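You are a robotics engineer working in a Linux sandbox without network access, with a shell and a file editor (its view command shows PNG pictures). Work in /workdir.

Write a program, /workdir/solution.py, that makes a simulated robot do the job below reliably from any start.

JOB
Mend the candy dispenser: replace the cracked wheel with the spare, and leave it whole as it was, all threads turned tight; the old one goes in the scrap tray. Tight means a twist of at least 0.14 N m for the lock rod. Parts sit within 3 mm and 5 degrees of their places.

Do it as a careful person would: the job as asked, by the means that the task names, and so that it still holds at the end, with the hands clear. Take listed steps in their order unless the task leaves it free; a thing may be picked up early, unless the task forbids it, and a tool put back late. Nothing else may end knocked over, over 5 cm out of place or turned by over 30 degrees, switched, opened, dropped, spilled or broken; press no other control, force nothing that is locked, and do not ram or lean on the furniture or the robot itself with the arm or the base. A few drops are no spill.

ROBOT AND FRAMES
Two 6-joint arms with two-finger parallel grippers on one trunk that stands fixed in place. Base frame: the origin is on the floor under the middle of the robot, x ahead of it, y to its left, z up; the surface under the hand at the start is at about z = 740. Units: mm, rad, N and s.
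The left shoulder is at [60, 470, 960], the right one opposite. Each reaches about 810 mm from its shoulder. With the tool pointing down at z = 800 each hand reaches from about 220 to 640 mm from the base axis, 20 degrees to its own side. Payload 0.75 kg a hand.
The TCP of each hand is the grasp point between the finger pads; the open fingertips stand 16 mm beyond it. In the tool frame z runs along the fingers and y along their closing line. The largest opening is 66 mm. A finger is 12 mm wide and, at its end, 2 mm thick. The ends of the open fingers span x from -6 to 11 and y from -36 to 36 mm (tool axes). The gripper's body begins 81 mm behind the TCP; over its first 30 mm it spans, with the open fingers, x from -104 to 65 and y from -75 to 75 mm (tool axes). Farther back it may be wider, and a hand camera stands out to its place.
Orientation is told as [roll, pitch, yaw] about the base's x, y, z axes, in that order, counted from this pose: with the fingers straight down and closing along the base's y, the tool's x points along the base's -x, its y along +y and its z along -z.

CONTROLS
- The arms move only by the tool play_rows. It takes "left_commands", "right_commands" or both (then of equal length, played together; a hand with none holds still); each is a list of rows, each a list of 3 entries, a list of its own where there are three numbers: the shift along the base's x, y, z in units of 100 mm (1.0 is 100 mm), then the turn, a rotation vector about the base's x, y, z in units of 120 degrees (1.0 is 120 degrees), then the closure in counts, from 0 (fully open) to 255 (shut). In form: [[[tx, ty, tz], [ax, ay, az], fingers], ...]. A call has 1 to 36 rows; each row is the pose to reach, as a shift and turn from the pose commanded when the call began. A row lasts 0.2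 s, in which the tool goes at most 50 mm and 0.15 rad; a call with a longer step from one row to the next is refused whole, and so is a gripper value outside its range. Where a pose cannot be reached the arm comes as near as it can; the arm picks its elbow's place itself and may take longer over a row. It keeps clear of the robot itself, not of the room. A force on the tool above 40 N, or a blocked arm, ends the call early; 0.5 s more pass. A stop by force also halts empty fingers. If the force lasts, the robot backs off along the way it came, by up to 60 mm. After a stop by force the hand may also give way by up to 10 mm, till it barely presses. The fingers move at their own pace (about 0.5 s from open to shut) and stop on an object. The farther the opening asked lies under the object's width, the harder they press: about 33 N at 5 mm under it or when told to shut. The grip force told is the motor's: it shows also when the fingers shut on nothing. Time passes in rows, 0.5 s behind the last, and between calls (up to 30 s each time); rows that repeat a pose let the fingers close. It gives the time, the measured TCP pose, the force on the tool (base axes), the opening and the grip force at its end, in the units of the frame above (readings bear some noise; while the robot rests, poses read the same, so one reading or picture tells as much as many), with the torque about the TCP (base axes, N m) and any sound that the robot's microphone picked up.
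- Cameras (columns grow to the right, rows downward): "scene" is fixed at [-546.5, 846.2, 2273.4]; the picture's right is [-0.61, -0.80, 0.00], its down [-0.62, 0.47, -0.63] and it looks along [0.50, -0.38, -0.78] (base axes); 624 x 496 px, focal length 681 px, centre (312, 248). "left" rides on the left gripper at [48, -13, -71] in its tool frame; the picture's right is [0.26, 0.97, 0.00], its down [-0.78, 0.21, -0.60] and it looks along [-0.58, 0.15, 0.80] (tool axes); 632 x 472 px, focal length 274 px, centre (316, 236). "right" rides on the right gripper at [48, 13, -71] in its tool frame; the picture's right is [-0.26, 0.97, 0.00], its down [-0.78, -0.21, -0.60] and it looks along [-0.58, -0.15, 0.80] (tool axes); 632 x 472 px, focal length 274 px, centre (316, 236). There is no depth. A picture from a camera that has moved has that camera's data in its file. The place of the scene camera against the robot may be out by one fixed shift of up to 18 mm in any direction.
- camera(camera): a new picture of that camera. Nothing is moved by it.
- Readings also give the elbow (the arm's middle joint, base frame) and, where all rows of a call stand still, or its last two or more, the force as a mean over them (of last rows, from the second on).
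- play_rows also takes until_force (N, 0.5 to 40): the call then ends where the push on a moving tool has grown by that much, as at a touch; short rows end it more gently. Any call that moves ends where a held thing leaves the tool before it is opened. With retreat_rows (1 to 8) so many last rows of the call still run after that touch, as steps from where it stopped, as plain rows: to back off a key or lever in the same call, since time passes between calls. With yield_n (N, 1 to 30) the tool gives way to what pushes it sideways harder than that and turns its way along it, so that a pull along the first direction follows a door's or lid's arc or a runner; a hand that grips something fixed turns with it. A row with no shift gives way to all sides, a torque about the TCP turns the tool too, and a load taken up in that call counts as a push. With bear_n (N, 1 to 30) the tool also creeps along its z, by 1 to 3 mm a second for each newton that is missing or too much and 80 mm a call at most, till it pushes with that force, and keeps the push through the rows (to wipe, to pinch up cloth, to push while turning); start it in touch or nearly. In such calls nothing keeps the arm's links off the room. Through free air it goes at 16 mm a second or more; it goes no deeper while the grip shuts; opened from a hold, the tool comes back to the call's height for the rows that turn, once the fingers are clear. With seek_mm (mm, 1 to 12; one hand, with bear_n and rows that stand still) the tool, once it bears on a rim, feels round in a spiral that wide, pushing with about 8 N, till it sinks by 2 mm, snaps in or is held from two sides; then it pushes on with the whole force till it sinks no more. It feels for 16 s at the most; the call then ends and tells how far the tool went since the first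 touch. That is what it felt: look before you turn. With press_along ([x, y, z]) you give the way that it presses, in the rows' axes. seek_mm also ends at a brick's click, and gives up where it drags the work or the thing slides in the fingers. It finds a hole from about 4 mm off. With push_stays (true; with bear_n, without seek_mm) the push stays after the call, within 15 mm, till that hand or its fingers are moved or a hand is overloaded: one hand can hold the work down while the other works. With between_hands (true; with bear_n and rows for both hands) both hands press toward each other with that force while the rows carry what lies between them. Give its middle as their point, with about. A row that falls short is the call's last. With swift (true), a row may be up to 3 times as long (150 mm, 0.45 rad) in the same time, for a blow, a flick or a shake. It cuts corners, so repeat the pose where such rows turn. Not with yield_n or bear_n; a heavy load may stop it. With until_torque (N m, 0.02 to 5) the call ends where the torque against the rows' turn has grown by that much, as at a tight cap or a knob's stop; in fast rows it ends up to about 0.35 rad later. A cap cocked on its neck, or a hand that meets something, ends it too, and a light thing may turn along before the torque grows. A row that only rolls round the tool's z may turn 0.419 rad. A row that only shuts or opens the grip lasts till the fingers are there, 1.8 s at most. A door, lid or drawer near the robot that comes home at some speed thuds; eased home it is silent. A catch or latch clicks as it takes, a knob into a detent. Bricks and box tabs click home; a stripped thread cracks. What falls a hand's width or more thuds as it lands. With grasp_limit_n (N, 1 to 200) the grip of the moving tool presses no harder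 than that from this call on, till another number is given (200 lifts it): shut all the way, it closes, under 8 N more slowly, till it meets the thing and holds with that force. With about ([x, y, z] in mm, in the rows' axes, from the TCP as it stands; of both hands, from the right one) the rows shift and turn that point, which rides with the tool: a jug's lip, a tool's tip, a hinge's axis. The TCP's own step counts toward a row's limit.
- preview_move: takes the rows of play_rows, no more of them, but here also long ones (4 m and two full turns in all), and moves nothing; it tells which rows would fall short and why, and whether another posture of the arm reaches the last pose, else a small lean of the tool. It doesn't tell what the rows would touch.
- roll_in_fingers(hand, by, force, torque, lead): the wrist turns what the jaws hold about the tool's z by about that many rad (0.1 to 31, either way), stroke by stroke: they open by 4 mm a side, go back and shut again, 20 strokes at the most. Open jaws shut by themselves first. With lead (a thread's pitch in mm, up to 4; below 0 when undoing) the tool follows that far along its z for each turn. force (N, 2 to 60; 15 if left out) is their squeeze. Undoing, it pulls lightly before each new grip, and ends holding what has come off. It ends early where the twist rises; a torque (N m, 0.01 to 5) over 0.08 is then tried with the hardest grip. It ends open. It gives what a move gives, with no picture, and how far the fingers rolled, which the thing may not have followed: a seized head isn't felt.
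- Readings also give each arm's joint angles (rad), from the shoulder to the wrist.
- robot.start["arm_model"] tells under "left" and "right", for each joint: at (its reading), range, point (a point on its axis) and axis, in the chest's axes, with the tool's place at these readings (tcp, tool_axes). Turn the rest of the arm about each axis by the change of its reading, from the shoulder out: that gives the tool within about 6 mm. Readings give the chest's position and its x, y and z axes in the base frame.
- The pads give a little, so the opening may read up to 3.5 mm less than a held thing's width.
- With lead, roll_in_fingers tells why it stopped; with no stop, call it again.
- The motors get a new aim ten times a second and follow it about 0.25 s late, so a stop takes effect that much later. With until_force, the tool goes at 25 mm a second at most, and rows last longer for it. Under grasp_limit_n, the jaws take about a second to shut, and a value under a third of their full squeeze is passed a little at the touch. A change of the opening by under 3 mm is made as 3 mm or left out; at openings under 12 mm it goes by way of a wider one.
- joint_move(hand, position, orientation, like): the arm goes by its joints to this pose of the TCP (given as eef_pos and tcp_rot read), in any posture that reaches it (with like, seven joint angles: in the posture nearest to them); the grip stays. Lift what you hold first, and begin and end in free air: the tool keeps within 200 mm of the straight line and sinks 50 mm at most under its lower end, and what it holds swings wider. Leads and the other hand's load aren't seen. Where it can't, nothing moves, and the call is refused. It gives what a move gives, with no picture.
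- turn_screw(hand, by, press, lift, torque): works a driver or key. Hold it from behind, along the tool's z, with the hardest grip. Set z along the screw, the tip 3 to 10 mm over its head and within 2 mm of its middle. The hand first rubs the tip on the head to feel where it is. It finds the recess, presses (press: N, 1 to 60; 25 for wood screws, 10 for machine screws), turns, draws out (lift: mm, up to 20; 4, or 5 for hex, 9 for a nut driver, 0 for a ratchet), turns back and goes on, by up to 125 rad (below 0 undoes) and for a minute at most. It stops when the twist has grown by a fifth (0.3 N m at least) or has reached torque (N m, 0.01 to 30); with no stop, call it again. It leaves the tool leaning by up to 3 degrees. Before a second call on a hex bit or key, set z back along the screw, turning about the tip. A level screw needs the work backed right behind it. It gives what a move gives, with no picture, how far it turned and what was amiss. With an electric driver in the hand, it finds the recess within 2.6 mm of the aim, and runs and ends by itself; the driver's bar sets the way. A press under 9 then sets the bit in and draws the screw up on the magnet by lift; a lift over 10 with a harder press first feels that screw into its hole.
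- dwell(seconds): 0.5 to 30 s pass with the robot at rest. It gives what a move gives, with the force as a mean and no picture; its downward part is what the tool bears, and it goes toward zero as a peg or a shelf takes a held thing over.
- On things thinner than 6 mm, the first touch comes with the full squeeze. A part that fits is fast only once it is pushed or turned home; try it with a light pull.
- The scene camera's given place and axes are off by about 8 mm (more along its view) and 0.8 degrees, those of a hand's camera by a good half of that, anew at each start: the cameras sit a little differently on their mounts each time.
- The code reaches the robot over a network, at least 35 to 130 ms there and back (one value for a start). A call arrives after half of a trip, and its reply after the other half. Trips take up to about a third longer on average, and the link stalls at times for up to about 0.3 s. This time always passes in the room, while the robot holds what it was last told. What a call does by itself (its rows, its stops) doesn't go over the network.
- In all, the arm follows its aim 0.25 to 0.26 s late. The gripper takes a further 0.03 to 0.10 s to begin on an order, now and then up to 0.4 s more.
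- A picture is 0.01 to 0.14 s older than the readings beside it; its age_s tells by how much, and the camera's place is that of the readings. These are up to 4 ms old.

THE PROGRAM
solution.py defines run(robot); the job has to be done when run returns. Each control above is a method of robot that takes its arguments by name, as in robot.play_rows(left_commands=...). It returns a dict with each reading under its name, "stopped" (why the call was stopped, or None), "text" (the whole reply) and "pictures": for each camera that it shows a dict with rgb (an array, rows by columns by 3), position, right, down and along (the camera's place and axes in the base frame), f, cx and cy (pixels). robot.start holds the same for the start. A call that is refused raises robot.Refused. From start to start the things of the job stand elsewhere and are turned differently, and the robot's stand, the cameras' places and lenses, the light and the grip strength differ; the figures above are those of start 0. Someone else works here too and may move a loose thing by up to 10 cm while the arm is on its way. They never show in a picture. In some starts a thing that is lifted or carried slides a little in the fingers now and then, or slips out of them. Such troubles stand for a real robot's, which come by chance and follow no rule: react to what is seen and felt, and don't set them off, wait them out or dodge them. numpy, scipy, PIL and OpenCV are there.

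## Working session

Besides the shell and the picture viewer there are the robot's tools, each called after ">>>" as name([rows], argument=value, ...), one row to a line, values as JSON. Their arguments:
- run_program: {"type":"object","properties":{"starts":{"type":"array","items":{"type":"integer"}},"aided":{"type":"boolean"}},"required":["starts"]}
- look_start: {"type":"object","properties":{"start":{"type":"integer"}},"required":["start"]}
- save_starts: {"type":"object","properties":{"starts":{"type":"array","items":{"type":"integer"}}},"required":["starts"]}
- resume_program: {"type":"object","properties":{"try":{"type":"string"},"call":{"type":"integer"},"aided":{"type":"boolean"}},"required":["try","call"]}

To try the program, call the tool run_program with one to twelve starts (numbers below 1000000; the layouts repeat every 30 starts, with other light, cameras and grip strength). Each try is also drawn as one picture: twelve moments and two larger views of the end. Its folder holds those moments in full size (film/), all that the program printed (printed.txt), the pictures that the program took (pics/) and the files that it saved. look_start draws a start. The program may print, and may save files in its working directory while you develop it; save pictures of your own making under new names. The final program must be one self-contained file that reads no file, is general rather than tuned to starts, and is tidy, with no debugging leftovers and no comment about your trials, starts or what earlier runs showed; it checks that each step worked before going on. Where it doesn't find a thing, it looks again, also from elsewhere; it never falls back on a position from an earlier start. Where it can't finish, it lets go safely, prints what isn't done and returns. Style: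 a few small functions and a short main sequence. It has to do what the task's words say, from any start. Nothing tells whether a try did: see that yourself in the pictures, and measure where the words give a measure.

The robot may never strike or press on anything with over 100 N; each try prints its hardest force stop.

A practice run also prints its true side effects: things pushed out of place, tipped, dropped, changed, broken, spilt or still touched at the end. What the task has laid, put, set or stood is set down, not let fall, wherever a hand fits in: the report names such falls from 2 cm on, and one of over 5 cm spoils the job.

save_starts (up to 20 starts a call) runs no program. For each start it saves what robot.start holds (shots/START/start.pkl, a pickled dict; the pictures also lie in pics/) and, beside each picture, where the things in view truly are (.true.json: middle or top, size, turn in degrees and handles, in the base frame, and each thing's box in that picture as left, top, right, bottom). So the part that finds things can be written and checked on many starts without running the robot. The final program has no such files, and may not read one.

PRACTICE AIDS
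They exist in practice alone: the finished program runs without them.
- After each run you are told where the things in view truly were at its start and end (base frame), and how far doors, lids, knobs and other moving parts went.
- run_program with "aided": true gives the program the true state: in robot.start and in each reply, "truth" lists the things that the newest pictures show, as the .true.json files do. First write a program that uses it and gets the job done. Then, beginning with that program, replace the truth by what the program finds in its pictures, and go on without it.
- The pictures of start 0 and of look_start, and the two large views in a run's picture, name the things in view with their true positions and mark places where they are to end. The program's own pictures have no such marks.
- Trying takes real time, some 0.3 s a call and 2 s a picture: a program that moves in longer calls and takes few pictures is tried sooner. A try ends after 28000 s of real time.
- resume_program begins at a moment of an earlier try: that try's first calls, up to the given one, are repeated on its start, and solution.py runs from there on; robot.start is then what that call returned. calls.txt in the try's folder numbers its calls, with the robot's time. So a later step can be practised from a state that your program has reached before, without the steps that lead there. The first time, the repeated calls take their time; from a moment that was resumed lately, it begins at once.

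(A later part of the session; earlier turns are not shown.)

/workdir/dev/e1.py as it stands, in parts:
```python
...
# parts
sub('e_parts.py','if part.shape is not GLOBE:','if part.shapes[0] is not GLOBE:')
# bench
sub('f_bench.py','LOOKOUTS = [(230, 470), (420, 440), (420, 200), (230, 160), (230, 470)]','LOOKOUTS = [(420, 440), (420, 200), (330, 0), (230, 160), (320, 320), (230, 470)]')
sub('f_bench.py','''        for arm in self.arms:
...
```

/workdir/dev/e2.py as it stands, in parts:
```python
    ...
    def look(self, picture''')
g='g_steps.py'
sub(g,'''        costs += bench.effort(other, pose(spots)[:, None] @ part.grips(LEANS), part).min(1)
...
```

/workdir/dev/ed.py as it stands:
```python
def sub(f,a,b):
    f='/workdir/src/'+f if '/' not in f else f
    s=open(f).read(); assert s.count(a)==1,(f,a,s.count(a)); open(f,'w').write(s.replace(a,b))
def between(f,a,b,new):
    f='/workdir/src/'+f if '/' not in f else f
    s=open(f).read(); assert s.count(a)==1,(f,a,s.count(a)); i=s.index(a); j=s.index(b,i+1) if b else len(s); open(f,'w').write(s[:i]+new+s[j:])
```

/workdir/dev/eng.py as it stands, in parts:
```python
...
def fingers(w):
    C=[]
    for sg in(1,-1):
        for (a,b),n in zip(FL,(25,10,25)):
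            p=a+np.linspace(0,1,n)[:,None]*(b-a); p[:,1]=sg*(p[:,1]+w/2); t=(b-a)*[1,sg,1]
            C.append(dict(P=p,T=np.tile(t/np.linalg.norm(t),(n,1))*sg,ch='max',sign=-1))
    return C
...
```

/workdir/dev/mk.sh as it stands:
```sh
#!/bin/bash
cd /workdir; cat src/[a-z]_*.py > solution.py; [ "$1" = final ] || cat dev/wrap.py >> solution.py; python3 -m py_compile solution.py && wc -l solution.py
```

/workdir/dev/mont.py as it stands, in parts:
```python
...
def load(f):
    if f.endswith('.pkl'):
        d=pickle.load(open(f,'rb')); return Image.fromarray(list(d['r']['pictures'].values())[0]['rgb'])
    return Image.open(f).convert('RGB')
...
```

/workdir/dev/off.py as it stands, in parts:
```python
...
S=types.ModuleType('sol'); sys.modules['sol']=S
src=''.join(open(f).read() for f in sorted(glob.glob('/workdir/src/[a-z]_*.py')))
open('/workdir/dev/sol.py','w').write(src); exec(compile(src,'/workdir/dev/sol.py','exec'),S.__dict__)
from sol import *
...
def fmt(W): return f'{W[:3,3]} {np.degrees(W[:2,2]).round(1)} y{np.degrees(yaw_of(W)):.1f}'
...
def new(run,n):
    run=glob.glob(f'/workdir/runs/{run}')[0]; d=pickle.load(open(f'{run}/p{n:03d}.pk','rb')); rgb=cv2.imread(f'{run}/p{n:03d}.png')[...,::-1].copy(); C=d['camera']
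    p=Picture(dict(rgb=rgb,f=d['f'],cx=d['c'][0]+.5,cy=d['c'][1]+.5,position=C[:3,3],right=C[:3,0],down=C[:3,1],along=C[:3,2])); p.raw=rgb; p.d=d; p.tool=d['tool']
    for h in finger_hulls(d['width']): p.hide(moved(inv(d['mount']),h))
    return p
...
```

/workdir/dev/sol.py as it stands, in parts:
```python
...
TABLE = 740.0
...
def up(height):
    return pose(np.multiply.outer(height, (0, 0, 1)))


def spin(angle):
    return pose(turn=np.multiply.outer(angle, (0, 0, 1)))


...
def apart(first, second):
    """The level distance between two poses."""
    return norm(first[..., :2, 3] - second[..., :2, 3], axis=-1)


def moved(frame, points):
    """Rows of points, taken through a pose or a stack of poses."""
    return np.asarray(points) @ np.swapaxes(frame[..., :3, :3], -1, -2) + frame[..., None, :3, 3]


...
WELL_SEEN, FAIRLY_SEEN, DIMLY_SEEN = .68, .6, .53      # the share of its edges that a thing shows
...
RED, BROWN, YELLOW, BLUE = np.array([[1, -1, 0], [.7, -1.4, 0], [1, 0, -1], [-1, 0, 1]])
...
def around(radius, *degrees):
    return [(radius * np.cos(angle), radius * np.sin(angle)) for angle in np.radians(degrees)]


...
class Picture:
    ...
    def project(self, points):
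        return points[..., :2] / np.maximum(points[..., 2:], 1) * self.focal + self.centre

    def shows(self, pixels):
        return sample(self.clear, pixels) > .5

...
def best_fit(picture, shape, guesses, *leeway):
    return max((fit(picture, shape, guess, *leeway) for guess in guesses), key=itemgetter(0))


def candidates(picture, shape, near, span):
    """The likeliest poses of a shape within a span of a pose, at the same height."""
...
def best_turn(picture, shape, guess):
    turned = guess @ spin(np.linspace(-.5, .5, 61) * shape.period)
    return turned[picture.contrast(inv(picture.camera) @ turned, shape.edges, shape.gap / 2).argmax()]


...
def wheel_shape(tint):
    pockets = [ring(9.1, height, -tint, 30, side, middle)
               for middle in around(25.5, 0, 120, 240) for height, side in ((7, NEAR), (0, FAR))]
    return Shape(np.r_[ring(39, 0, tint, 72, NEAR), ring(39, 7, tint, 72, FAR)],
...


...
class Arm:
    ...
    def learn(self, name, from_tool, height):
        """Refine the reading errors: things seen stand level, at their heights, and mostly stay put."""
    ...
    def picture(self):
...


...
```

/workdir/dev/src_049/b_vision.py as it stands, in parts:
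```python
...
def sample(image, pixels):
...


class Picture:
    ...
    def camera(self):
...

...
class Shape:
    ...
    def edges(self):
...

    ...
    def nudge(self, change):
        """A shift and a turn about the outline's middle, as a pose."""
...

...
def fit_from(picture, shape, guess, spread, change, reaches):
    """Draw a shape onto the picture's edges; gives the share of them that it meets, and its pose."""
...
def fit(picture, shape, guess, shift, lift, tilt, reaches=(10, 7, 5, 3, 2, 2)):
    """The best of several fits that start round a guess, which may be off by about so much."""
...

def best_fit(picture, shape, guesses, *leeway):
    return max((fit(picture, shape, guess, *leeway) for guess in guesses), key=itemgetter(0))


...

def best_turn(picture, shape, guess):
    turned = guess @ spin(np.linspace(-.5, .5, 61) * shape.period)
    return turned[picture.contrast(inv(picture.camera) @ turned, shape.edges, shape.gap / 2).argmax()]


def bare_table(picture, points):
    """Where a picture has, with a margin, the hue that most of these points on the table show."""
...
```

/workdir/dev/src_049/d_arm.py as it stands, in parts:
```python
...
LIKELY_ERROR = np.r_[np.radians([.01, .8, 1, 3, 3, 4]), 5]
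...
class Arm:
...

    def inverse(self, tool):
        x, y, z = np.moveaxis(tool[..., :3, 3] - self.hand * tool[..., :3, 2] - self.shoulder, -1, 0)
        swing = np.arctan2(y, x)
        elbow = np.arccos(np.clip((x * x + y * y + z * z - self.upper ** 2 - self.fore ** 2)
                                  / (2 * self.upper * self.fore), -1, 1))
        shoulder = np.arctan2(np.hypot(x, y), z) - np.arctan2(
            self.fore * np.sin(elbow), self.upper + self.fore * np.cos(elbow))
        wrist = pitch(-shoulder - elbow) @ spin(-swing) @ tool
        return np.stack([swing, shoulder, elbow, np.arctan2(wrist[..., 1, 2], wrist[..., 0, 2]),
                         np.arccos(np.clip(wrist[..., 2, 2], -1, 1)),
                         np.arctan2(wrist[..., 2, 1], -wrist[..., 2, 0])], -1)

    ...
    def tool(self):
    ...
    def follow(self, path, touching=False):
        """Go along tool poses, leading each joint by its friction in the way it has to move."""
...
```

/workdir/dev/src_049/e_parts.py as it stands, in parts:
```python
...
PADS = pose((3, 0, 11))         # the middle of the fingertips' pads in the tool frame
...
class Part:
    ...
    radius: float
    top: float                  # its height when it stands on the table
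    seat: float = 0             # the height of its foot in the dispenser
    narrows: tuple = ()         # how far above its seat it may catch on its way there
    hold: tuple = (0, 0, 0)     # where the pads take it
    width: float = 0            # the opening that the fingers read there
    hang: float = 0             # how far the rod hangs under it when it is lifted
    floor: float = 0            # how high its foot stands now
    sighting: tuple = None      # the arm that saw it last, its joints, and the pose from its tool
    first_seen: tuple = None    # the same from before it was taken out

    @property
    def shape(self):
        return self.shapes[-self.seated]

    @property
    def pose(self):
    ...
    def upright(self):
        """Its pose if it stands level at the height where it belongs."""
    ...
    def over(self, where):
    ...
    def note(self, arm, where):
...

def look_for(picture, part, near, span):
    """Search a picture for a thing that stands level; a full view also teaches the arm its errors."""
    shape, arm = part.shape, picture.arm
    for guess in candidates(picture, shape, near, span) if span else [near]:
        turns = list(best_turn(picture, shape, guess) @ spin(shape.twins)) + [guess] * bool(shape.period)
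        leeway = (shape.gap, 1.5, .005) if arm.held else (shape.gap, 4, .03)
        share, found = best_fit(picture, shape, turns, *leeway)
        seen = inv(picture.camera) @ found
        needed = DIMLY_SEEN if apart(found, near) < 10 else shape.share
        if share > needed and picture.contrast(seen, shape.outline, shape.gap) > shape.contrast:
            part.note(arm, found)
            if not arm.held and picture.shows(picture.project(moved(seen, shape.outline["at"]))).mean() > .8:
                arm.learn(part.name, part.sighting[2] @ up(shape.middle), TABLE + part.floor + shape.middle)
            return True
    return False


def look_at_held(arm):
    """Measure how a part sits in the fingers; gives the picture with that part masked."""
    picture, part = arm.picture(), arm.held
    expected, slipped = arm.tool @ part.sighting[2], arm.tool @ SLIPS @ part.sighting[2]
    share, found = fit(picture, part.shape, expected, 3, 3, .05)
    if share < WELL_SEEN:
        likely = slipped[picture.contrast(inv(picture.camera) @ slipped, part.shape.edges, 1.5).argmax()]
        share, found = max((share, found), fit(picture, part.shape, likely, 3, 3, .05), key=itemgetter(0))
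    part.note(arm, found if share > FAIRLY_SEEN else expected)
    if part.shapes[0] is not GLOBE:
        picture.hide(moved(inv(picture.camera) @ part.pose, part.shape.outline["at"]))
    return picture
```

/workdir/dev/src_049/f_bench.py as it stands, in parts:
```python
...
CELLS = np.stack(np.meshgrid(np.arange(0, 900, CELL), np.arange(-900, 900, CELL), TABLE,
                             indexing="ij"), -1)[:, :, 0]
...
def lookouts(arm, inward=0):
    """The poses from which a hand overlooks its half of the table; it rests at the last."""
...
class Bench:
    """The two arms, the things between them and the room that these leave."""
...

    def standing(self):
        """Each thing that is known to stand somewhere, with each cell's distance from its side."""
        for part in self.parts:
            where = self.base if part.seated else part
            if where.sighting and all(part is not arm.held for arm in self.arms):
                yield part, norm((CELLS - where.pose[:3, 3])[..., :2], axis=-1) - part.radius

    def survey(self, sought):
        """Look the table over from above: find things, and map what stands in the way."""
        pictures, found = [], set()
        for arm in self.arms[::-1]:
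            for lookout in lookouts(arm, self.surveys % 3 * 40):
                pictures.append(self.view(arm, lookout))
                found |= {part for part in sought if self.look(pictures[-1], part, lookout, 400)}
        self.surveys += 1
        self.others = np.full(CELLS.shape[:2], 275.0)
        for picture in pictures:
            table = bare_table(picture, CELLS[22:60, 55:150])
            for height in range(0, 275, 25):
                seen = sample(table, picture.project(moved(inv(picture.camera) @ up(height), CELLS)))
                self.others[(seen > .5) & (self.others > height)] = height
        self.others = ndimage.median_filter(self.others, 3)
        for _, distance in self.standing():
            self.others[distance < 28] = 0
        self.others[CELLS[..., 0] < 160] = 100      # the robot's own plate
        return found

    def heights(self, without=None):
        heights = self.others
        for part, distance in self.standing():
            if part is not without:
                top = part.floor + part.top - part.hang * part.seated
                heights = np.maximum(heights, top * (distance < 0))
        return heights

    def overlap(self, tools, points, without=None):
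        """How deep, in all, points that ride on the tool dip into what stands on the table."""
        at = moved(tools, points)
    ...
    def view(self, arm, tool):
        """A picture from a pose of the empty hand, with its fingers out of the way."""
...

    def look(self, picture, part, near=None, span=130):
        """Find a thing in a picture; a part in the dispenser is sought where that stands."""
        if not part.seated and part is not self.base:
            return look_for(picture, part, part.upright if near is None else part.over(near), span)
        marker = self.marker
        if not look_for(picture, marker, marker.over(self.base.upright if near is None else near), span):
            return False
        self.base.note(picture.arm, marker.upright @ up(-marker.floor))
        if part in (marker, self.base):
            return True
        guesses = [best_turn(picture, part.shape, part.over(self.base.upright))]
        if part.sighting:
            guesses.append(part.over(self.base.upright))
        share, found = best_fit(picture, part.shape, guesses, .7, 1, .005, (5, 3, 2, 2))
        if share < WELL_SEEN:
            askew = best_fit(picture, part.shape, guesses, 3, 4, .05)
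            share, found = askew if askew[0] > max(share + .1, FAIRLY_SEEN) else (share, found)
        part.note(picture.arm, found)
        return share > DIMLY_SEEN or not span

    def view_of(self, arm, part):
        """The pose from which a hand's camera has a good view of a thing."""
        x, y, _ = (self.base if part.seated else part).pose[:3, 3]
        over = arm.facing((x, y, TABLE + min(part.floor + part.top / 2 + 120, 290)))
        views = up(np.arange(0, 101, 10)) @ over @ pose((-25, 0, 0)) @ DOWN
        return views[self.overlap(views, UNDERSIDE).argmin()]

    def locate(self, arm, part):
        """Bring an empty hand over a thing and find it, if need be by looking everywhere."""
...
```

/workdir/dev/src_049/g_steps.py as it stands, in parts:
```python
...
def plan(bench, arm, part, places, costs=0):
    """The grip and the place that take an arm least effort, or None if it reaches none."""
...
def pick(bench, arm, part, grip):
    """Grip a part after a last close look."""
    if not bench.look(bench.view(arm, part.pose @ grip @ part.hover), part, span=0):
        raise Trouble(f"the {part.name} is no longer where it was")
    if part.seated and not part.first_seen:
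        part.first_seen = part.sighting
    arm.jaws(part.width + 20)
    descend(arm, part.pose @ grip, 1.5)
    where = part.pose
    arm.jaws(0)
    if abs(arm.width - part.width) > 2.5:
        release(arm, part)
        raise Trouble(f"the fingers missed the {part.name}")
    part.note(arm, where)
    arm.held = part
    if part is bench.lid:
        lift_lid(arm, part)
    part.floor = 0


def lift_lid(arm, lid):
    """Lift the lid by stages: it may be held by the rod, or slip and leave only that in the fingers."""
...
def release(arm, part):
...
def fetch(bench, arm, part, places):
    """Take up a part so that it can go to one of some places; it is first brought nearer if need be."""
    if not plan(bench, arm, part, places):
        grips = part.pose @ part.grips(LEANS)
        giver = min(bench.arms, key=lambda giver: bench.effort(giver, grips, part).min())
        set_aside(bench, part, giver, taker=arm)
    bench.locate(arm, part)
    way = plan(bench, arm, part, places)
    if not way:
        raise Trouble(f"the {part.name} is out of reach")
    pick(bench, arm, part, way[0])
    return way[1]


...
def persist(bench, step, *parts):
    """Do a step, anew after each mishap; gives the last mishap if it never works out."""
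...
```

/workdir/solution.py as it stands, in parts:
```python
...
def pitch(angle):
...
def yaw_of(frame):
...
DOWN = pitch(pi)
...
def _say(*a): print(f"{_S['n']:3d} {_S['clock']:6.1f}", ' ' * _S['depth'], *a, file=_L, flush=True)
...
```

View /workdir/m.png

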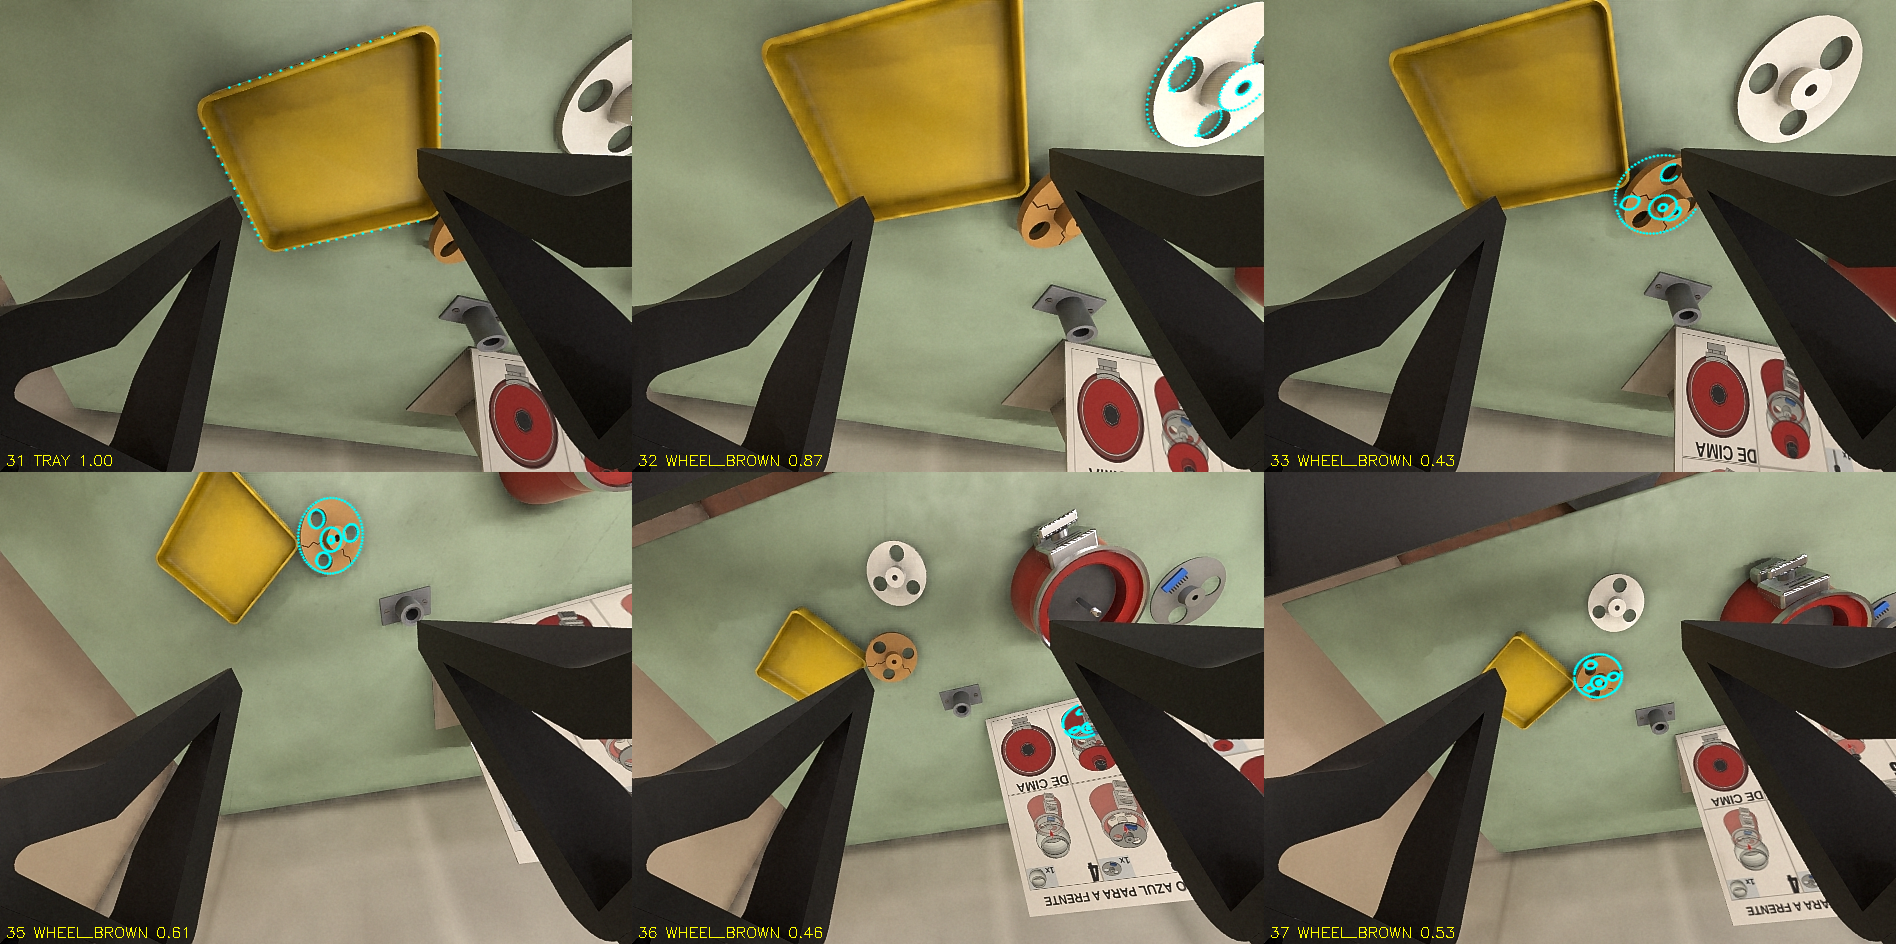

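```bash
cd /workdir; cat > /tmp/e.py <<'EOF'
import sys; sys.path.insert(0,'/workdir/dev')
from ed import *
sub('e_parts.py','''    sighting: tuple = None  ''','''    fallen: bool = False        # whether it has slipped out, and so may lean on something
    sighting: tuple = None  ''')
between('e_parts.py','def look_for(','def look_at_held(','''def fit_leaning(picture, part, guess):
    """Fit a part that leans on something, where the picture shows a level guess."""
    ray = (picture.camera - guess)[:3, 3]
    raised = pose(ray / ray[2] * .3 * part.radius) @ guess
    guesses = [best_turn(picture, part.shape, raised @ pose(turn=(*axis, 0)))
               for axis in around(.3, *range(0, 360, 60))]
    return best_fit(picture, part.shape, guesses + [part.pose], 4, 6, .12)


def look_for(picture, part, near, span):
    """Search a picture for a thing and tell how well it shows; a full view also teaches the arm."""
    shape, arm = part.shape, picture.arm
    for guess in candidates(picture, shape, near, span) if span else [near]:
        turns = [*best_turn(picture, shape, guess) @ spin(shape.twins)] + [guess] * bool(shape.period)
        leeway = (shape.gap, 1.5, .005) if arm.held else (shape.gap, 4, .03)
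        share, found = best_fit(picture, shape, turns, *leeway)
        needed = DIMLY_SEEN if apart(found, near) < 10 else shape.share
        if part.fallen and share < .8:
            leaning = fit_leaning(picture, part, guess)
            share, found = leaning if leaning[0] > max(share + .1, .75) else (share, found)
        seen = inv(picture.camera) @ found
        contrast = picture.contrast(seen, shape.outline, shape.gap)
        if share > needed and contrast > shape.contrast:
            part.note(arm, found)
            shown = picture.shows(picture.project(moved(seen, shape.outline["at"]))).mean()
            if shown > .8 and not arm.held and not part.fallen:
                middle = part.sighting[2] @ up(shape.middle)
                arm.learn(part.name, middle, TABLE + part.floor + shape.middle)
            return share * contrast * shown
    return 0


''')
sub('f_bench.py','''        pictures, found = [], set()
''','''        pictures, found = [], {}
''')
sub('f_bench.py','''                found |= {part for part in sought if self.look(pictures[-1], part, lookout, 400)}
        self.surveys += 1
''','''                for part in sought:
                    quality = self.look(pictures[-1], part, lookout, 400)
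                    if quality > found.get(part, [0])[0]:
                        found[part] = quality, part.sighting, self.footing(part).sighting
        for part, (_, *sightings) in found.items():
            part.sighting, self.footing(part).sighting = sightings
        self.surveys += 1
''')
sub('f_bench.py','''        return found

    def heights''','''        return set(found)

    def heights''')
sub('f_bench.py','''    def standing(self):''','''    def footing(self, part):
        """What tells where a thing stands: the thing itself, or the dispenser that it is in."""
        return self.base if part.seated else part

    def standing(self):''')
sub('f_bench.py','''            where = self.base if part.seated else part
''','''            where = self.footing(part)
''')
sub('f_bench.py','''(self.base if part.seated else part).pose''','''self.footing(part).pose''')
between('f_bench.py','    def look(self','    def view_of(','''    def look(self, picture, part, near=None, span=130):
        """Find a thing in a picture, or first the dispenser that it is in; tells how well it shows."""
        if self.footing(part) is not self.base:
            return look_for(picture, part, part.upright if near is None else part.over(near), span)
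        marker, near = self.marker, self.base.upright if near is None else near
        quality = look_for(picture, marker, marker.over(near), span)
        if quality:
            self.base.note(picture.arm, marker.upright @ up(-marker.floor))
        if not quality or part in (marker, self.base):
            return quality
        guesses = [best_turn(picture, part.shape, part.over(self.base.upright))]
        if part.sighting:
            guesses.append(part.over(self.base.upright))
        share, found = best_fit(picture, part.shape, guesses, .7, 1, .005, (5, 3, 2, 2))
        if share < WELL_SEEN:
            askew = best_fit(picture, part.shape, guesses, 3, 4, .05)
            share, found = askew if askew[0] > max(share + .1, FAIRLY_SEEN) else (share, found)
        part.note(picture.arm, found)
        return quality * (share > DIMLY_SEEN or not span)

''')
sub('g_steps.py','''        lift_lid(arm, part)
    part.floor = 0
''','''        lift_lid(arm, part)
    part.floor, part.fallen = 0, False
''')
sub('g_steps.py','''        release(arm, part)
    else:
        with suppress''','''        part.fallen = True
        release(arm, part)
    else:
        with suppress''')
sub('g_steps.py','''    if not plan(bench, arm, part, places):
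        grips''','''    if not part.sighting:
        bench.locate(arm, part)
    if not plan(bench, arm, part, places):
        grips''')
EOF
python3 /tmp/e.py
cat > dev/t27.py <<'EOF'
from off import *
import time
class A: held=None; joints=None
def test(run,ns,shape,radius,near0):
    for n in ns:
        p=new(run,n); a=A(); a.tool=np.eye(4); a.true_pose=lambda j:np.eye(4); a.mount=p.given; a.learn=lambda *x:None; p.arm=a
        part=Part('x',[shape],radius=radius,top=22,fallen=True); part.note(a,near0)
        t=time.time(); q=look_for(p,part,part.over(p.tool),400)
        print(n,round(q,2),fmt(part.pose) if q else '',round(time.time()-t,1),flush=True)
o=S.fit_leaning
def fl(*a):
    r=o(*a); print('   lean',round(r[0],2),fmt(r[1])); return r
S.fit_leaning=fl
test('049_start53',range(31,46),wheel_shape(BROWN),39,pose((400,-240,800)))
EOF
cd dev; python3 t27.py
```

```text
   lean 0.37 [662.25  95.   748.77] [-15.4   5.5] y25.0
   lean 0.42 [512.09 -73.19 759.89] [19.8  3.4] y-36.8
   lean 0.41 [511.8  -49.56 753.52] [12.6  7.2] y-19.5
31 0  2.0
   lean 0.7 [ 419.53 -141.9   753.71] [-0.7 19.5] y-51.9
   lean 0.4 [674.27  89.5  752.33] [-7.   8.7] y38.8
   lean 0.43 [514.38 -69.91 758.31] [15.6  4. ] y-42.0
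32 0  2.3
   lean 0.69 [ 419.57 -142.27  754.27] [-0.2 19.6] y14.1
   lean 0.38 [669.2   79.39 756.68] [-17.2   0.7] y41.9
   lean 0.43 [523.73 -68.54 752.23] [23.7 -7.2] y-6.7
33 0  2.6
   lean 0.59 [ 421.26 -150.61  751.82] [-8.3  7.3] y-38.2
   lean 0.43 [519.72 -47.97 755.45] [23.1 -8. ] y-1.9
   lean 0.34 [ 395.74 -325.17  752.18] [-23.5 -20.5] y-5.5
34 0  2.1
   lean 0.33 [431.    93.58 756.46] [19.8 10.3] y-39.3
   lean 0.93 [ 420.52 -143.14  755.1 ] [ 0.3 19.7] y-32.8
35 0.61 [ 420.52 -143.14  755.1 ] [ 0.3 19.7] y-32.8 1.3
   lean 0.58 [629.88 147.71 755.51] [ 7.3 18.8] y-50.0
   lean 0.4 [375.01  74.98 751.22] [12.5 17. ] y22.4
   lean 0.46 [523.97 -58.53 754.08] [21.8 12.7] y-55.7
36 0  2.5
   lean 0.35 [ 406.64 -243.79  815.41] [4.3 0.6] y-10.9
   lean 0.89 [ 419.79 -140.2   758.  ] [ 0.1 19.7] y-32.6
37 0.57 [ 419.79 -140.2   758.  ] [ 0.1 19.7] y-32.6 1.2
   lean 0.9 [ 420.16 -141.81  755.72] [-0.1 19.6] y-32.8
38 0.3 [ 420.16 -141.81  755.72] [-0.1 19.6] y-32.8 0.8
   lean 0.5 [ 350.01 -258.33  749.14] [19.8 13.3] y54.4
   lean 0.49 [ 391.78 -321.65  750.79] [20.9  8.2] y-5.1
   lean 0.54 [ 290.18 -117.34  753.72] [28.4 15.5] y-17.4
39 0  1.9
   lean 0.38 [479.59 500.19 753.35] [ 2.6 10.8] y3.3
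   lean 0.26 [790.09 254.57 764.16] [21.7  9.3] y4.3
   lean 0.4 [471.14 542.5  752.12] [11.9  3.8] y13.6
40 0  2.4
   lean 0.55 [663.63 117.63 746.18] [2.2 3.8] y-17.0
   lean 0.41 [482.39 519.17 758.83] [ 4.5 23.7] y-17.2
   lean 0.34 [462.33 483.11 747.25] [-0.6 22.4] y29.7
41 0  2.4
   lean 0.56 [693.58 153.33 748.96] [ -9.2 -10.6] y3.1
   lean 0.53 [604.83 132.38 756.34] [-11.3  13. ] y57.8
   lean 0.89 [ 383.44 -147.55  757.25] [ 1.8 18.3] y-34.2
42 0.59 [ 383.44 -147.55  757.25] [ 1.8 18.3] y-34.2 2.3
   lean 0.62 [601.81 121.65 759.96] [-5.5 28.2] y40.3
   lean 0.89 [ 379.79 -144.54  760.18] [ 1.4 18.9] y-33.9
43 0.38 [ 379.79 -144.54  760.18] [ 1.4 18.9] y-33.9 1.6
   lean 0.43 [440.56 493.73 750.68] [18.7 13.2] y-23.9
   lean 0.39 [448.54 519.34 749.92] [-18.2 -16.8] y-2.1
   lean 0.45 [502.12 -57.02 746.81] [16.5  3. ] y-68.7
44 0  2.1
   lean 0.2 [382.87 132.91 758.93] [17.   0.1] y-6.0
   lean 0.19 [326.29 135.05 759.44] [-13.8   9.5] y25.2
   lean 0.36 [434.5  517.69 752.39] [ 19.8 -11. ] y-25.1
45 0  2.5
```

```bash
cd /workdir; awk 'length>100{print FILENAME":"FNR": "length": "$0}' src/*.py; cat dev/exp_knob.py | head -30; sed -n 176,186p runs/049_start53/calls.txt | cut -c1-150
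```

```text
src/b_vision.py:9: 103: PLAIN, BRIGHT, WHITE, GREY, GLASS = np.array([[0, 0, 0], [0, 1, 0], [0, 0, 1], [1, -2, 1], [-2, 0, 0]])
src/b_vision.py:80: 101:         """From -1 to 1 for each pose: whether the colours differ across the edges as they should."""
src/b_vision.py:147: 101:     """Draw a shape onto the picture's edges; gives the share of them that it meets, and its pose."""
src/b_vision.py:159: 101:         shifted = picture.project(moved(start @ shape.nudge(change + 1e-4 * np.eye(6)), edges["at"]))
src/b_vision.py:176: 101:         best = max(best, fit_from(picture, shape, guess, spread, change, reaches), key=itemgetter(0))
src/b_vision.py:201: 102:     return turned[picture.contrast(inv(picture.camera) @ turned, shape.edges, shape.gap / 2).argmax()]
src/d_arm.py:44: 101:         x, y, z = np.moveaxis(tool[..., :3, 3] - self.hand * tool[..., :3, 2] - self.shoulder, -1, 0)
src/d_arm.py:73: 103:         wrist = tool[..., :3, 3] - self.hand * tool[..., :3, 2] - self.shoulder - (0, 0, self.error[6])
src/d_arm.py:75: 115:         return pose(wrist * (1, 1, 0) * np.minimum(reach / norm(wrist[..., :2], axis=-1)[..., None] - 1, 0)) @ tool
src/d_arm.py:100: 104:         """Refine the reading errors: things seen stand level, at their heights, and mostly stay put."""
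src/d_arm.py:102: 105:         names, joints, from_tools, heights = map(np.array, zip(*sorted(self.lessons, key=itemgetter(0))))
src/d_arm.py:112: 112:         self.error = least_squares(misfit, self.error + 1e-3, loss="soft_l1", x_scale=LIKELY_ERROR, ftol=1e-4).x
src/d_arm.py:151: 106:         self.trim += np.array([way < 0, way > 0]) * free * .5 * np.clip(joints - self.joints, -.006, .006)
src/d_arm.py:178: 109:                                             orientation=angles.tolist(), like=np.insert(aim, 2, 0).tolist()))
src/d_arm.py:194: 104:         """Turn about the tool's z, clockwise from above if the angle is positive, and sink along it."""
src/e_parts.py:38: 106:         return pose((*where[:2, 3], TABLE + self.floor)) @ spin(yaw_of(self.pose) if self.sighting else 0)
src/e_parts.py:51: 103:         return (turns @ pose(self.hold) @ pitch(-np.array(leans)) @ DOWN @ inv(PADS)).reshape(-1, 4, 4)
src/e_parts.py:80: 102:         turns = [*best_turn(picture, shape, guess) @ spin(shape.twins)] + [guess] * bool(shape.period)
src/e_parts.py:105: 105:         likely = slipped[picture.contrast(inv(picture.camera) @ slipped, part.shape.edges, 1.5).argmax()]
src/e_parts.py:106: 106:         share, found = max((share, found), fit(picture, part.shape, likely, 3, 3, .05), key=itemgetter(0))
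src/f_bench.py:8: 101:                      + [(x, y, z) for x, z in ((65, -56), (85, -76), (3, 17)) for y in (-30, 0, 30)])
src/f_bench.py:44: 106:         self.cracked = Part("cracked wheel", [wheel_shape(BROWN), wheel_shape(BRIGHT)], **wheel, floor=70)
src/f_bench.py:48: 102:         self.parts = [self.lid, self.globe, self.disc, self.cracked, self.spare, self.base, self.tray]
src/f_bench.py:53: 101:         self.mishaps = 0                            # in this step; each makes the next choices freer
src/f_bench.py:59: 106:         return min(self.arms, key=lambda arm: arm.distance(part.pose) - .3 * arm.distance(away_from.pose))
src/f_bench.py:94: 101:                 seen = sample(table, picture.project(moved(inv(picture.camera) @ up(height), CELLS)))
src/f_bench.py:158: 103:         """Find a thing in a picture, or first the dispenser that it is in; tells how well it shows."""
src/f_bench.py:210: 106:         """Places on the table with room for a part; they cost if cramped, far, or behind other things."""
src/g_steps.py:29: 102:     """Where an arm may leave a part, out of the way of the other arm and of the parts that follow."""
src/g_steps.py:70: 104:     """Lift the lid by stages: it may be held by the rod, or slip and leave only that in the fingers."""
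src/g_steps.py:138: 104:     """Take up a part so that it can go to one of some places; it is first brought nearer if need be."""
src/g_steps.py:181: 103:     over = pose(bench.base.upright[:3, 3]) @ up(part.seat + part.narrows[0] + 18) @ spin(yaw_of(place))
src/g_steps.py:195: 105:     """Feel that the held part gets past a height above its seat, trying a little to each side if not."""
src/g_steps.py:233: 102:     """Whether a part lies down on its seat, turned as it was; the lid's rod must rest on the post."""
src/g_steps.py:286: 101: TIGHT = .42                     # N m, with the wrist's own friction; the dispenser turns along at .7
src/g_steps.py:306: 103:     """Set the open fingers beside two flats of the knob, clear of the lid; gives the hand's height."""
src/g_steps.py:333: 101:     """Turn the knob back: gently while it is tight, and only after a trial near the thread's end."""
src/g_steps.py:380: 101:     """Screw the rod in till two grips find it tight; if it does not take, the lid is put on anew."""

def _run(robot):
    bench = Bench(robot)
    arm = bench.worker = bench.arms[0]
    for lookout in lookouts(arm)[1:]:
        if bench.look(bench.view(arm, lookout), bench.lid, lookout, 400): break
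    globals()['set_aside'] = lambda *a, **k: None
    for step in (take_off_lid, tighten_rod):
        _say('RESULT', persist(bench, step))
176 358.3 s play_rows
177 360.4 s play_rows
178 363.2 s play_rows
179 364.0 s joint_move
180 365.4 s play_rows
181 366.1 s joint_move
182 366.1 s camera
183 368.9 s play_rows
184 368.9 s camera
185 372.4 s play_rows
186 372.4 s camera
```

```bash
cd /workdir; cat > /tmp/e.py <<'EOF'
import sys; sys.path.insert(0,'/workdir/dev')
from ed import *
B,D,E,F,G='b_vision.py','d_arm.py','e_parts.py','f_bench.py','g_steps.py'
sub(B,'''PLAIN, BRIGHT, WHITE, GREY, GLASS = np.array([[0, 0, 0], [0, 1, 0], [0, 0, 1], [1, -2, 1], [-2, 0, 0]])
''','''PLAIN = np.zeros(3)
BRIGHT, WHITE, GREY, GLASS = np.array([[0, 1, 0], [0, 0, 1], [1, -2, 1], [-2, 0, 0]])
''')
sub(B,'From -1 to 1 for each pose: whether the colours differ across the edges as they should.','For each pose, from -1 to 1: whether colours differ across the edges as they should.')
sub(B,"Draw a shape onto the picture's edges; gives the share of them that it meets, and its pose.","Draw a shape onto the picture's edges; gives the share of it that matches, and its pose.")
sub(B,'''        shifted = picture.project(moved(start @ shape.nudge(change + 1e-4 * np.eye(6)), edges["at"]))
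        slopes = ((shifted - pixels) * normals).sum(-1) / 1e-4
''','''        nudged = start @ shape.nudge(change + 1e-4 * np.eye(6))
        slopes = ((picture.project(moved(nudged, edges["at"])) - pixels) * normals).sum(-1) / 1e-4
''')
sub(B,'''        best = max(best, fit_from(picture, shape, guess, spread, change, reaches), key=itemgetter(0))
''','''        best = best_of([best, fit_from(picture, shape, guess, spread, change, reaches)])
''')
sub(B,'''def best_fit(picture, shape, guesses, *leeway):
    return max((fit(picture, shape, guess, *leeway) for guess in guesses), key=itemgetter(0))
''','''def best_of(fits):
    return max(fits, key=itemgetter(0))


def best_fit(picture, shape, guesses, *leeway):
    return best_of(fit(picture, shape, guess, *leeway) for guess in guesses)
''')
sub(B,'''    turned = guess @ spin(np.linspace(-.5, .5, 61) * shape.period)
    return turned[picture.contrast(inv(picture.camera) @ turned, shape.edges, shape.gap / 2).argmax()]
''','''    turned = guess @ spin(np.linspace(-.5, .5, 61) * shape.period)
    return likeliest(picture, shape, turned, shape.gap / 2)
''')
sub(B,'''def best_turn(''','''def likeliest(picture, shape, poses, gap):
    return poses[picture.contrast(inv(picture.camera) @ poses, shape.edges, gap).argmax()]


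def best_turn(''')
sub(D,'''    def inverse(self, tool):
        x, y, z = np.moveaxis(tool[..., :3, 3] - self.hand * tool[..., :3, 2] - self.shoulder, -1, 0)
''','''    def wrist(self, tool):
        """Where the wrist is, from the shoulder."""
        return tool[..., :3, 3] - self.hand * tool[..., :3, 2] - self.shoulder

    def inverse(self, tool):
        x, y, z = np.moveaxis(self.wrist(tool), -1, 0)
''')
sub(D,'''        wrist = tool[..., :3, 3] - self.hand * tool[..., :3, 2] - self.shoulder - (0, 0, self.error[6])
''','''        wrist = self.wrist(tool) - (0, 0, self.error[6])
''')
sub(D,'''        return pose(wrist * (1, 1, 0) * np.minimum(reach / norm(wrist[..., :2], axis=-1)[..., None] - 1, 0)) @ tool
''','''        excess = np.maximum(1 - reach / norm(wrist[..., :2], axis=-1, keepdims=True), 0)
        return pose(-excess * wrist * (1, 1, 0)) @ tool
''')
sub(D,'Refine the reading errors: things seen stand level, at their heights, and mostly stay put.','Refine the reading errors: things stand level, at their heights, and mostly stay put.')
sub(D,'''        names, joints, from_tools, heights = map(np.array, zip(*sorted(self.lessons, key=itemgetter(0))))
''','''        by_name = sorted(self.lessons, key=itemgetter(0))
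        names, joints, from_tools, heights = map(np.array, zip(*by_name))
''')
sub(D,'''        self.error = least_squares(misfit, self.error + 1e-3, loss="soft_l1", x_scale=LIKELY_ERROR, ftol=1e-4).x
''','''
        self.error = least_squares(misfit, self.error + 1e-3, loss="soft_l1",
                                   x_scale=LIKELY_ERROR, ftol=1e-4).x
''')
sub(D,'''        self.trim += np.array([way < 0, way > 0]) * free * .5 * np.clip(joints - self.joints, -.006, .006)
        self.trim = np.clip(self.trim, -.012, .012)
''','''        miss = free * np.clip(joints - self.joints, -.006, .006)
        self.trim = np.clip(self.trim + np.array([way < 0, way > 0]) * miss / 2, -.012, .012)
''')
sub(D,'''                                            orientation=angles.tolist(), like=np.insert(aim, 2, 0).tolist()))
''','''                                            orientation=angles.tolist(),
                                            like=np.insert(aim, 2, 0).tolist()))
''')
sub(D,"Turn about the tool's z, clockwise from above if the angle is positive, and sink along it.","Turn about the tool's z (clockwise from above is positive), and sink along it.")
sub(E,'''        return pose((*where[:2, 3], TABLE + self.floor)) @ spin(yaw_of(self.pose) if self.sighting else 0)
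''','''        yaw = yaw_of(self.pose) if self.sighting else 0
        return pose((*where[:2, 3], TABLE + self.floor)) @ spin(yaw)
''')
sub(E,'''        return (turns @ pose(self.hold) @ pitch(-np.array(leans)) @ DOWN @ inv(PADS)).reshape(-1, 4, 4)
''','''        pads = turns @ pose(self.hold) @ pitch(-np.array(leans)) @ DOWN
        return pads.reshape(-1, 4, 4) @ inv(PADS)
''')
sub(E,'''        turns = [*best_turn(picture, shape, guess) @ spin(shape.twins)] + [guess] * bool(shape.period)
''','''        turns = list(best_turn(picture, shape, guess) @ spin(shape.twins))
''')
sub(E,'''best_fit(picture, shape, turns, *leeway)''','''best_fit(picture, shape, turns + [guess] * bool(shape.period), *leeway)''')
sub(E,'''        likely = slipped[picture.contrast(inv(picture.camera) @ slipped, part.shape.edges, 1.5).argmax()]
        share, found = max((share, found), fit(picture, part.shape, likely, 3, 3, .05), key=itemgetter(0))
''','''        likely = likeliest(picture, part.shape, slipped, 1.5)
        share, found = best_of([(share, found), fit(picture, part.shape, likely, 3, 3, .05)])
''')
sub(F,'''                     + [(x, y, z) for x, z in ((65, -56), (85, -76), (3, 17)) for y in (-30, 0, 30)])
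''','''                     + [(x, y, z) for x, z in ((65, -56), (85, -76), (3, 17))
                        for y in (-30, 0, 30)])
''')
sub(F,'''wheel_shape(BRIGHT)], **wheel, floor=70)''','''wheel_shape(BRIGHT)],
                            **wheel, floor=70)''')
sub(F,'''        self.parts = [self.lid, self.globe, self.disc, self.cracked, self.spare, self.base, self.tray]
''','''        self.parts = [self.lid, self.globe, self.disc, self.cracked, self.spare,
                      self.base, self.tray]
''')
sub(F,'# in this step; each makes the next choices freer','# in this step; each makes later choices freer')
sub(F,'''        return min(self.arms, key=lambda arm: arm.distance(part.pose) - .3 * arm.distance(away_from.pose))
''','''        return min(self.arms,
                   key=lambda arm: arm.distance(part.pose) - .3 * arm.distance(away_from.pose))
''')
between(F,'    def survey(','    def heights(','''    def survey(self, sought):
        """Look the table over from above; gives the things found, each as it showed best."""
        pictures, found = [], {}
        for arm in self.arms[::-1]:
            for lookout in lookouts(arm, self.surveys % 3 * 40):
                pictures.append(self.view(arm, lookout))
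                for part in sought:
                    quality = self.look(pictures[-1], part, lookout, 400)
                    if quality > found.get(part, [0])[0]:
                        found[part] = quality, part.sighting, self.footing(part).sighting
        for part, (_, *sightings) in found.items():
            part.sighting, self.footing(part).sighting = sightings
        self.surveys += 1
        self.map_others(pictures)
        return set(found)

    def map_others(self, pictures):
        """Map what else is on the table: nothing stands in a line of sight to the bare top."""
        self.others = np.full(CELLS.shape[:2], 275.0)
        for picture in pictures:
            table = bare_table(picture, CELLS[22:60, 55:150])
            for height in range(0, 275, 25):
                pixels = picture.project(moved(inv(picture.camera) @ up(height), CELLS))
                self.others[(sample(table, pixels) > .5) & (self.others > height)] = height
        self.others = ndimage.median_filter(self.others, 3)
        for _, distance in self.standing():
            self.others[distance < 28] = 0
        self.others[CELLS[..., 0] < 160] = 100      # the robot's own plate

''')
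sub(F,'Find a thing in a picture, or first the dispenser that it is in; tells how well it shows.','Find a thing in a picture, after the dispenser if it is in it; tell how well it shows.'.replace('; tell how well it shows.','; how well does it show?') if 0 else 'Find a thing, by way of the dispenser if it is in that; tells how well it shows.')
sub(F,'Places on the table with room for a part; they cost if cramped, far, or behind other things.','Places on the table with room for a part; they cost if cramped, far or behind things.')
sub(G,'Where an arm may leave a part, out of the way of the other arm and of the parts that follow.','Where an arm may leave a part, out of the way of the other arm and of the next parts.')
sub(G,'Lift the lid by stages: it may be held by the rod, or slip and leave only that in the fingers.','Lift the lid by stages: the rod may hold it, or be all that stays in the fingers.')
sub(G,'Take up a part so that it can go to one of some places; it is first brought nearer if need be.','Take up a part so that it can go to one of some places; if need be, bring it nearer first.')
sub(G,'''    over = pose(bench.base.upright[:3, 3]) @ up(part.seat + part.narrows[0] + 18) @ spin(yaw_of(place))
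''','''    height = part.seat + part.narrows[0] + 18
    over = pose(bench.base.upright[:3, 3]) @ up(height) @ spin(yaw_of(place))
''')
sub(G,'Feel that the held part gets past a height above its seat, trying a little to each side if not.','Feel that the held part gets past a height above its seat; if not, try a little aside.')
sub(G,"Whether a part lies down on its seat, turned as it was; the lid's rod must rest on the post.","Whether a part is down on its seat, turned as it was, and the lid's rod is on the post.")
sub(G,'# N m, with the wrist\'s own friction; the dispenser turns along at .7','# N m, with the wrist\'s own friction; too little to turn the base')
sub(G,"Set the open fingers beside two flats of the knob, clear of the lid; gives the hand's height.","Set the open fingers beside two flats of the knob, clear of the lid; gives their height.")
sub(G,"Turn the knob back: gently while it is tight, and only after a trial near the thread's end.","Turn the knob back: gently while it is tight, and near the thread's end only if it gives.")
sub(G,"Screw the rod in till two grips find it tight; if it does not take, the lid is put on anew.","Screw the rod in till two grips find it tight; if it does not take, put the lid on anew.")
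EOF
python3 /tmp/e.py; sed -i 's/\btrial\b/probe/g' src/g_steps.py; awk 'length>100{print FILENAME":"FNR": "length": "$0}' src/*.py
cat > dev/exp_53.py <<'EOF'

def _run(robot):
    st = dict(robot.start)
    _say(list(st), list(st.get('pictures', {})))
    if 'arm_model' not in st: st['arm_model'] = _pk.load(open('/workdir/shots/0/start.pkl', 'rb'))['arm_model']
    rep = robot.play_rows(left_commands=[[[0,0,0],[0,0,0],0]]*4)
    st.update({k: v for k, v in rep.items() if k.startswith('left') or k.startswith('right')})
    st['pictures'] = {n: robot.camera(camera=n)['pictures'][n] for n in ('left', 'right')}
    robot.start = st
    bench = Bench(robot)
    for a, f in zip(bench.arms, (40, 33)): a.error = _pk.load(open(f'/workdir/runs/049_start53/p{f:03d}.pk', 'rb'))['error']
    bench.worker = bench.arms[0]
    for p in (bench.lid, bench.globe, bench.disc, bench.cracked): p.floor = 0
    bench.cracked.fallen = True
    bench.survey([bench.base, bench.tray, bench.spare, bench.cracked, bench.lid, bench.globe, bench.disc])
    _say('RESULT', persist(bench, scrap, bench.cracked))
EOF
dev/mk.sh; cat dev/exp_53.py >> solution.py; python3 -m pyflakes solution.py 2>/dev/null | head
```

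```text
1432 solution.py
```

>>> resume_program(try="049_start53", call=188, aided=true)

```text
start 53: the program ran to its end; ended at 386 s after 7 calls; force stops 0; side effects: none; picture: runs/050_start53/film.png
truly, at the start (base frame, mm): candy dispenser base middle [364.0, 119.0, 802.0], turned -78.0 degrees; spare middle [304.0, -87.0, 751.0], turned -81.0 degrees; brush disc middle [374.0, 121.0, 843.0], turned -78.0 degrees; candy dispenser globe middle [374.0, 121.0, 876.0], turned -78.0 degrees; candy dispenser lid middle [374.0, 121.0, 926.0], turned -78.0 degrees; lock rod middle [374.0, 121.0, 908.0], turned -78.0 degrees; cracked wheel middle [374.0, 121.0, 821.0], turned -78.0 degrees; scrap tray top [391.0, -259.0, 744.0], turned -58.0 degrees; scrap tray middle [391.0, -259.0, 753.0], turned -58.0 degrees; leaflet middle [662.0, 197.0, 873.0], turned -87.0 degrees
truly, at the end (base frame, mm): candy dispenser base middle [364.0, 119.0, 802.0], turned -78.0 degrees; spare middle [304.0, -87.0, 751.0], turned -81.0 degrees; brush disc middle [430.0, 291.0, 749.0], turned -48.0 degrees; candy dispenser globe middle [328.0, 408.0, 782.0], turned -78.0 degrees; candy dispenser lid middle [466.0, 531.0, 754.0], turned -18.0 degrees; lock rod middle [465.0, 531.0, 790.0], turned -23.0 degrees; cracked wheel middle [409.0, -131.0, 764.0], turned -155.0 degrees; scrap tray top [391.0, -260.0, 744.0], turned -58.0 degrees; scrap tray middle [391.0, -260.0, 753.0], turned -58.0 degrees
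TypeError: cannot unpack non-iterable NoneType object
```

```bash
cd /workdir; tail -30 runs/050_start53/log.txt | cut -c1-250
```

```text
  7  385.5    fit WHEEL_BROWN (0.49 [ 426.5 -144.5  740.5][-0.2  0.9]y-11.9) d [-3.5  0.5  0.5] c0.57
  7  385.5  Traceback (most recent call last):
  File "solution.py", line 1425, in run
    try: _run(_Robot(robot))
         ~~~~^^^^^^^^^^^^^^^
  File "solution.py", line 1447, in _run
    bench.survey([bench.base, bench.tray, bench.spare, bench.cracked, bench.lid, bench.globe, bench.disc])
    ~~~~~~~~~~~~^^^^^^^^^^^^^^^^^^^^^^^^^^^^^^^^^^^^^^^^^^^^^^^^^^^^^^^^^^^^^^^^^^^^^^^^^^^^^^^^^^^^^^^^^^
  File "solution.py", line 1431, in _limited
    return _survey(self, sought)
  File "solution.py", line 1394, in w
    try: out = fn(*a, **k)
               ~~^^^^^^^^^
  File "solution.py", line 781, in survey
    quality = self.look(pictures[-1], part, lookout, 400)
  File "solution.py", line 861, in look
    return look_for(picture, part, part.upright if near is None else part.over(near), span)
  File "solution.py", line 666, in look_for
    leaning = fit_leaning(picture, part, guess)
  File "solution.py", line 654, in fit_leaning
    return best_fit(picture, part.shape, guesses + [part.pose], 4, 6, .12)
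                                                    ^^^^^^^^^
  File "solution.py", line 609, in pose
    return pose_of(self.sighting)
  File "solution.py", line 644, in pose_of
    arm, joints, from_tool = sighting
    ^^^^^^^^^^^^^^^^^^^^^^
TypeError: cannot unpack non-iterable NoneType object

  7  385.5  END cpu 1.5977330600000001
```

```bash
cd /workdir; sed -i 's/    bench.cracked.fallen = True/    bench.cracked.fallen = True; bench.cracked.note(bench.arms[1], pose((400,-240,800)))/' dev/exp_53.py; dev/mk.sh; cat dev/exp_53.py >> solution.py
```

```text
1432 solution.py
```

>>> resume_program(try="049_start53", call=188, aided=true)

```text
start 53: the program ran to its end; ended at 504 s after 51 calls; force stops 0; side effects: none; picture: runs/051_start53/film.png
truly, at the start (base frame, mm): candy dispenser base middle [364.0, 119.0, 802.0], turned -78.0 degrees; spare middle [304.0, -87.0, 751.0], turned -81.0 degrees; brush disc middle [374.0, 121.0, 843.0], turned -78.0 degrees; candy dispenser globe middle [374.0, 121.0, 876.0], turned -78.0 degrees; candy dispenser lid middle [374.0, 121.0, 926.0], turned -78.0 degrees; lock rod middle [374.0, 121.0, 908.0], turned -78.0 degrees; cracked wheel middle [374.0, 121.0, 821.0], turned -78.0 degrees; scrap tray top [391.0, -259.0, 744.0], turned -58.0 degrees; scrap tray middle [391.0, -259.0, 753.0], turned -58.0 degrees; leaflet middle [662.0, 197.0, 873.0], turned -87.0 degrees
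truly, at the end (base frame, mm): candy dispenser base middle [364.0, 119.0, 802.0], turned -78.0 degrees; spare middle [304.0, -87.0, 751.0], turned -81.0 degrees; brush disc middle [430.0, 291.0, 749.0], turned -48.0 degrees; candy dispenser globe middle [328.0, 408.0, 782.0], turned -78.0 degrees; candy dispenser lid middle [466.0, 531.0, 754.0], turned -18.0 degrees; lock rod middle [465.0, 531.0, 790.0], turned -23.0 degrees; cracked wheel middle [398.0, -265.0, 755.0], turned 151.0 degrees; scrap tray top [391.0, -260.0, 744.0], turned -58.0 degrees; scrap tray middle [391.0, -260.0, 753.0], turned -58.0 degrees
```

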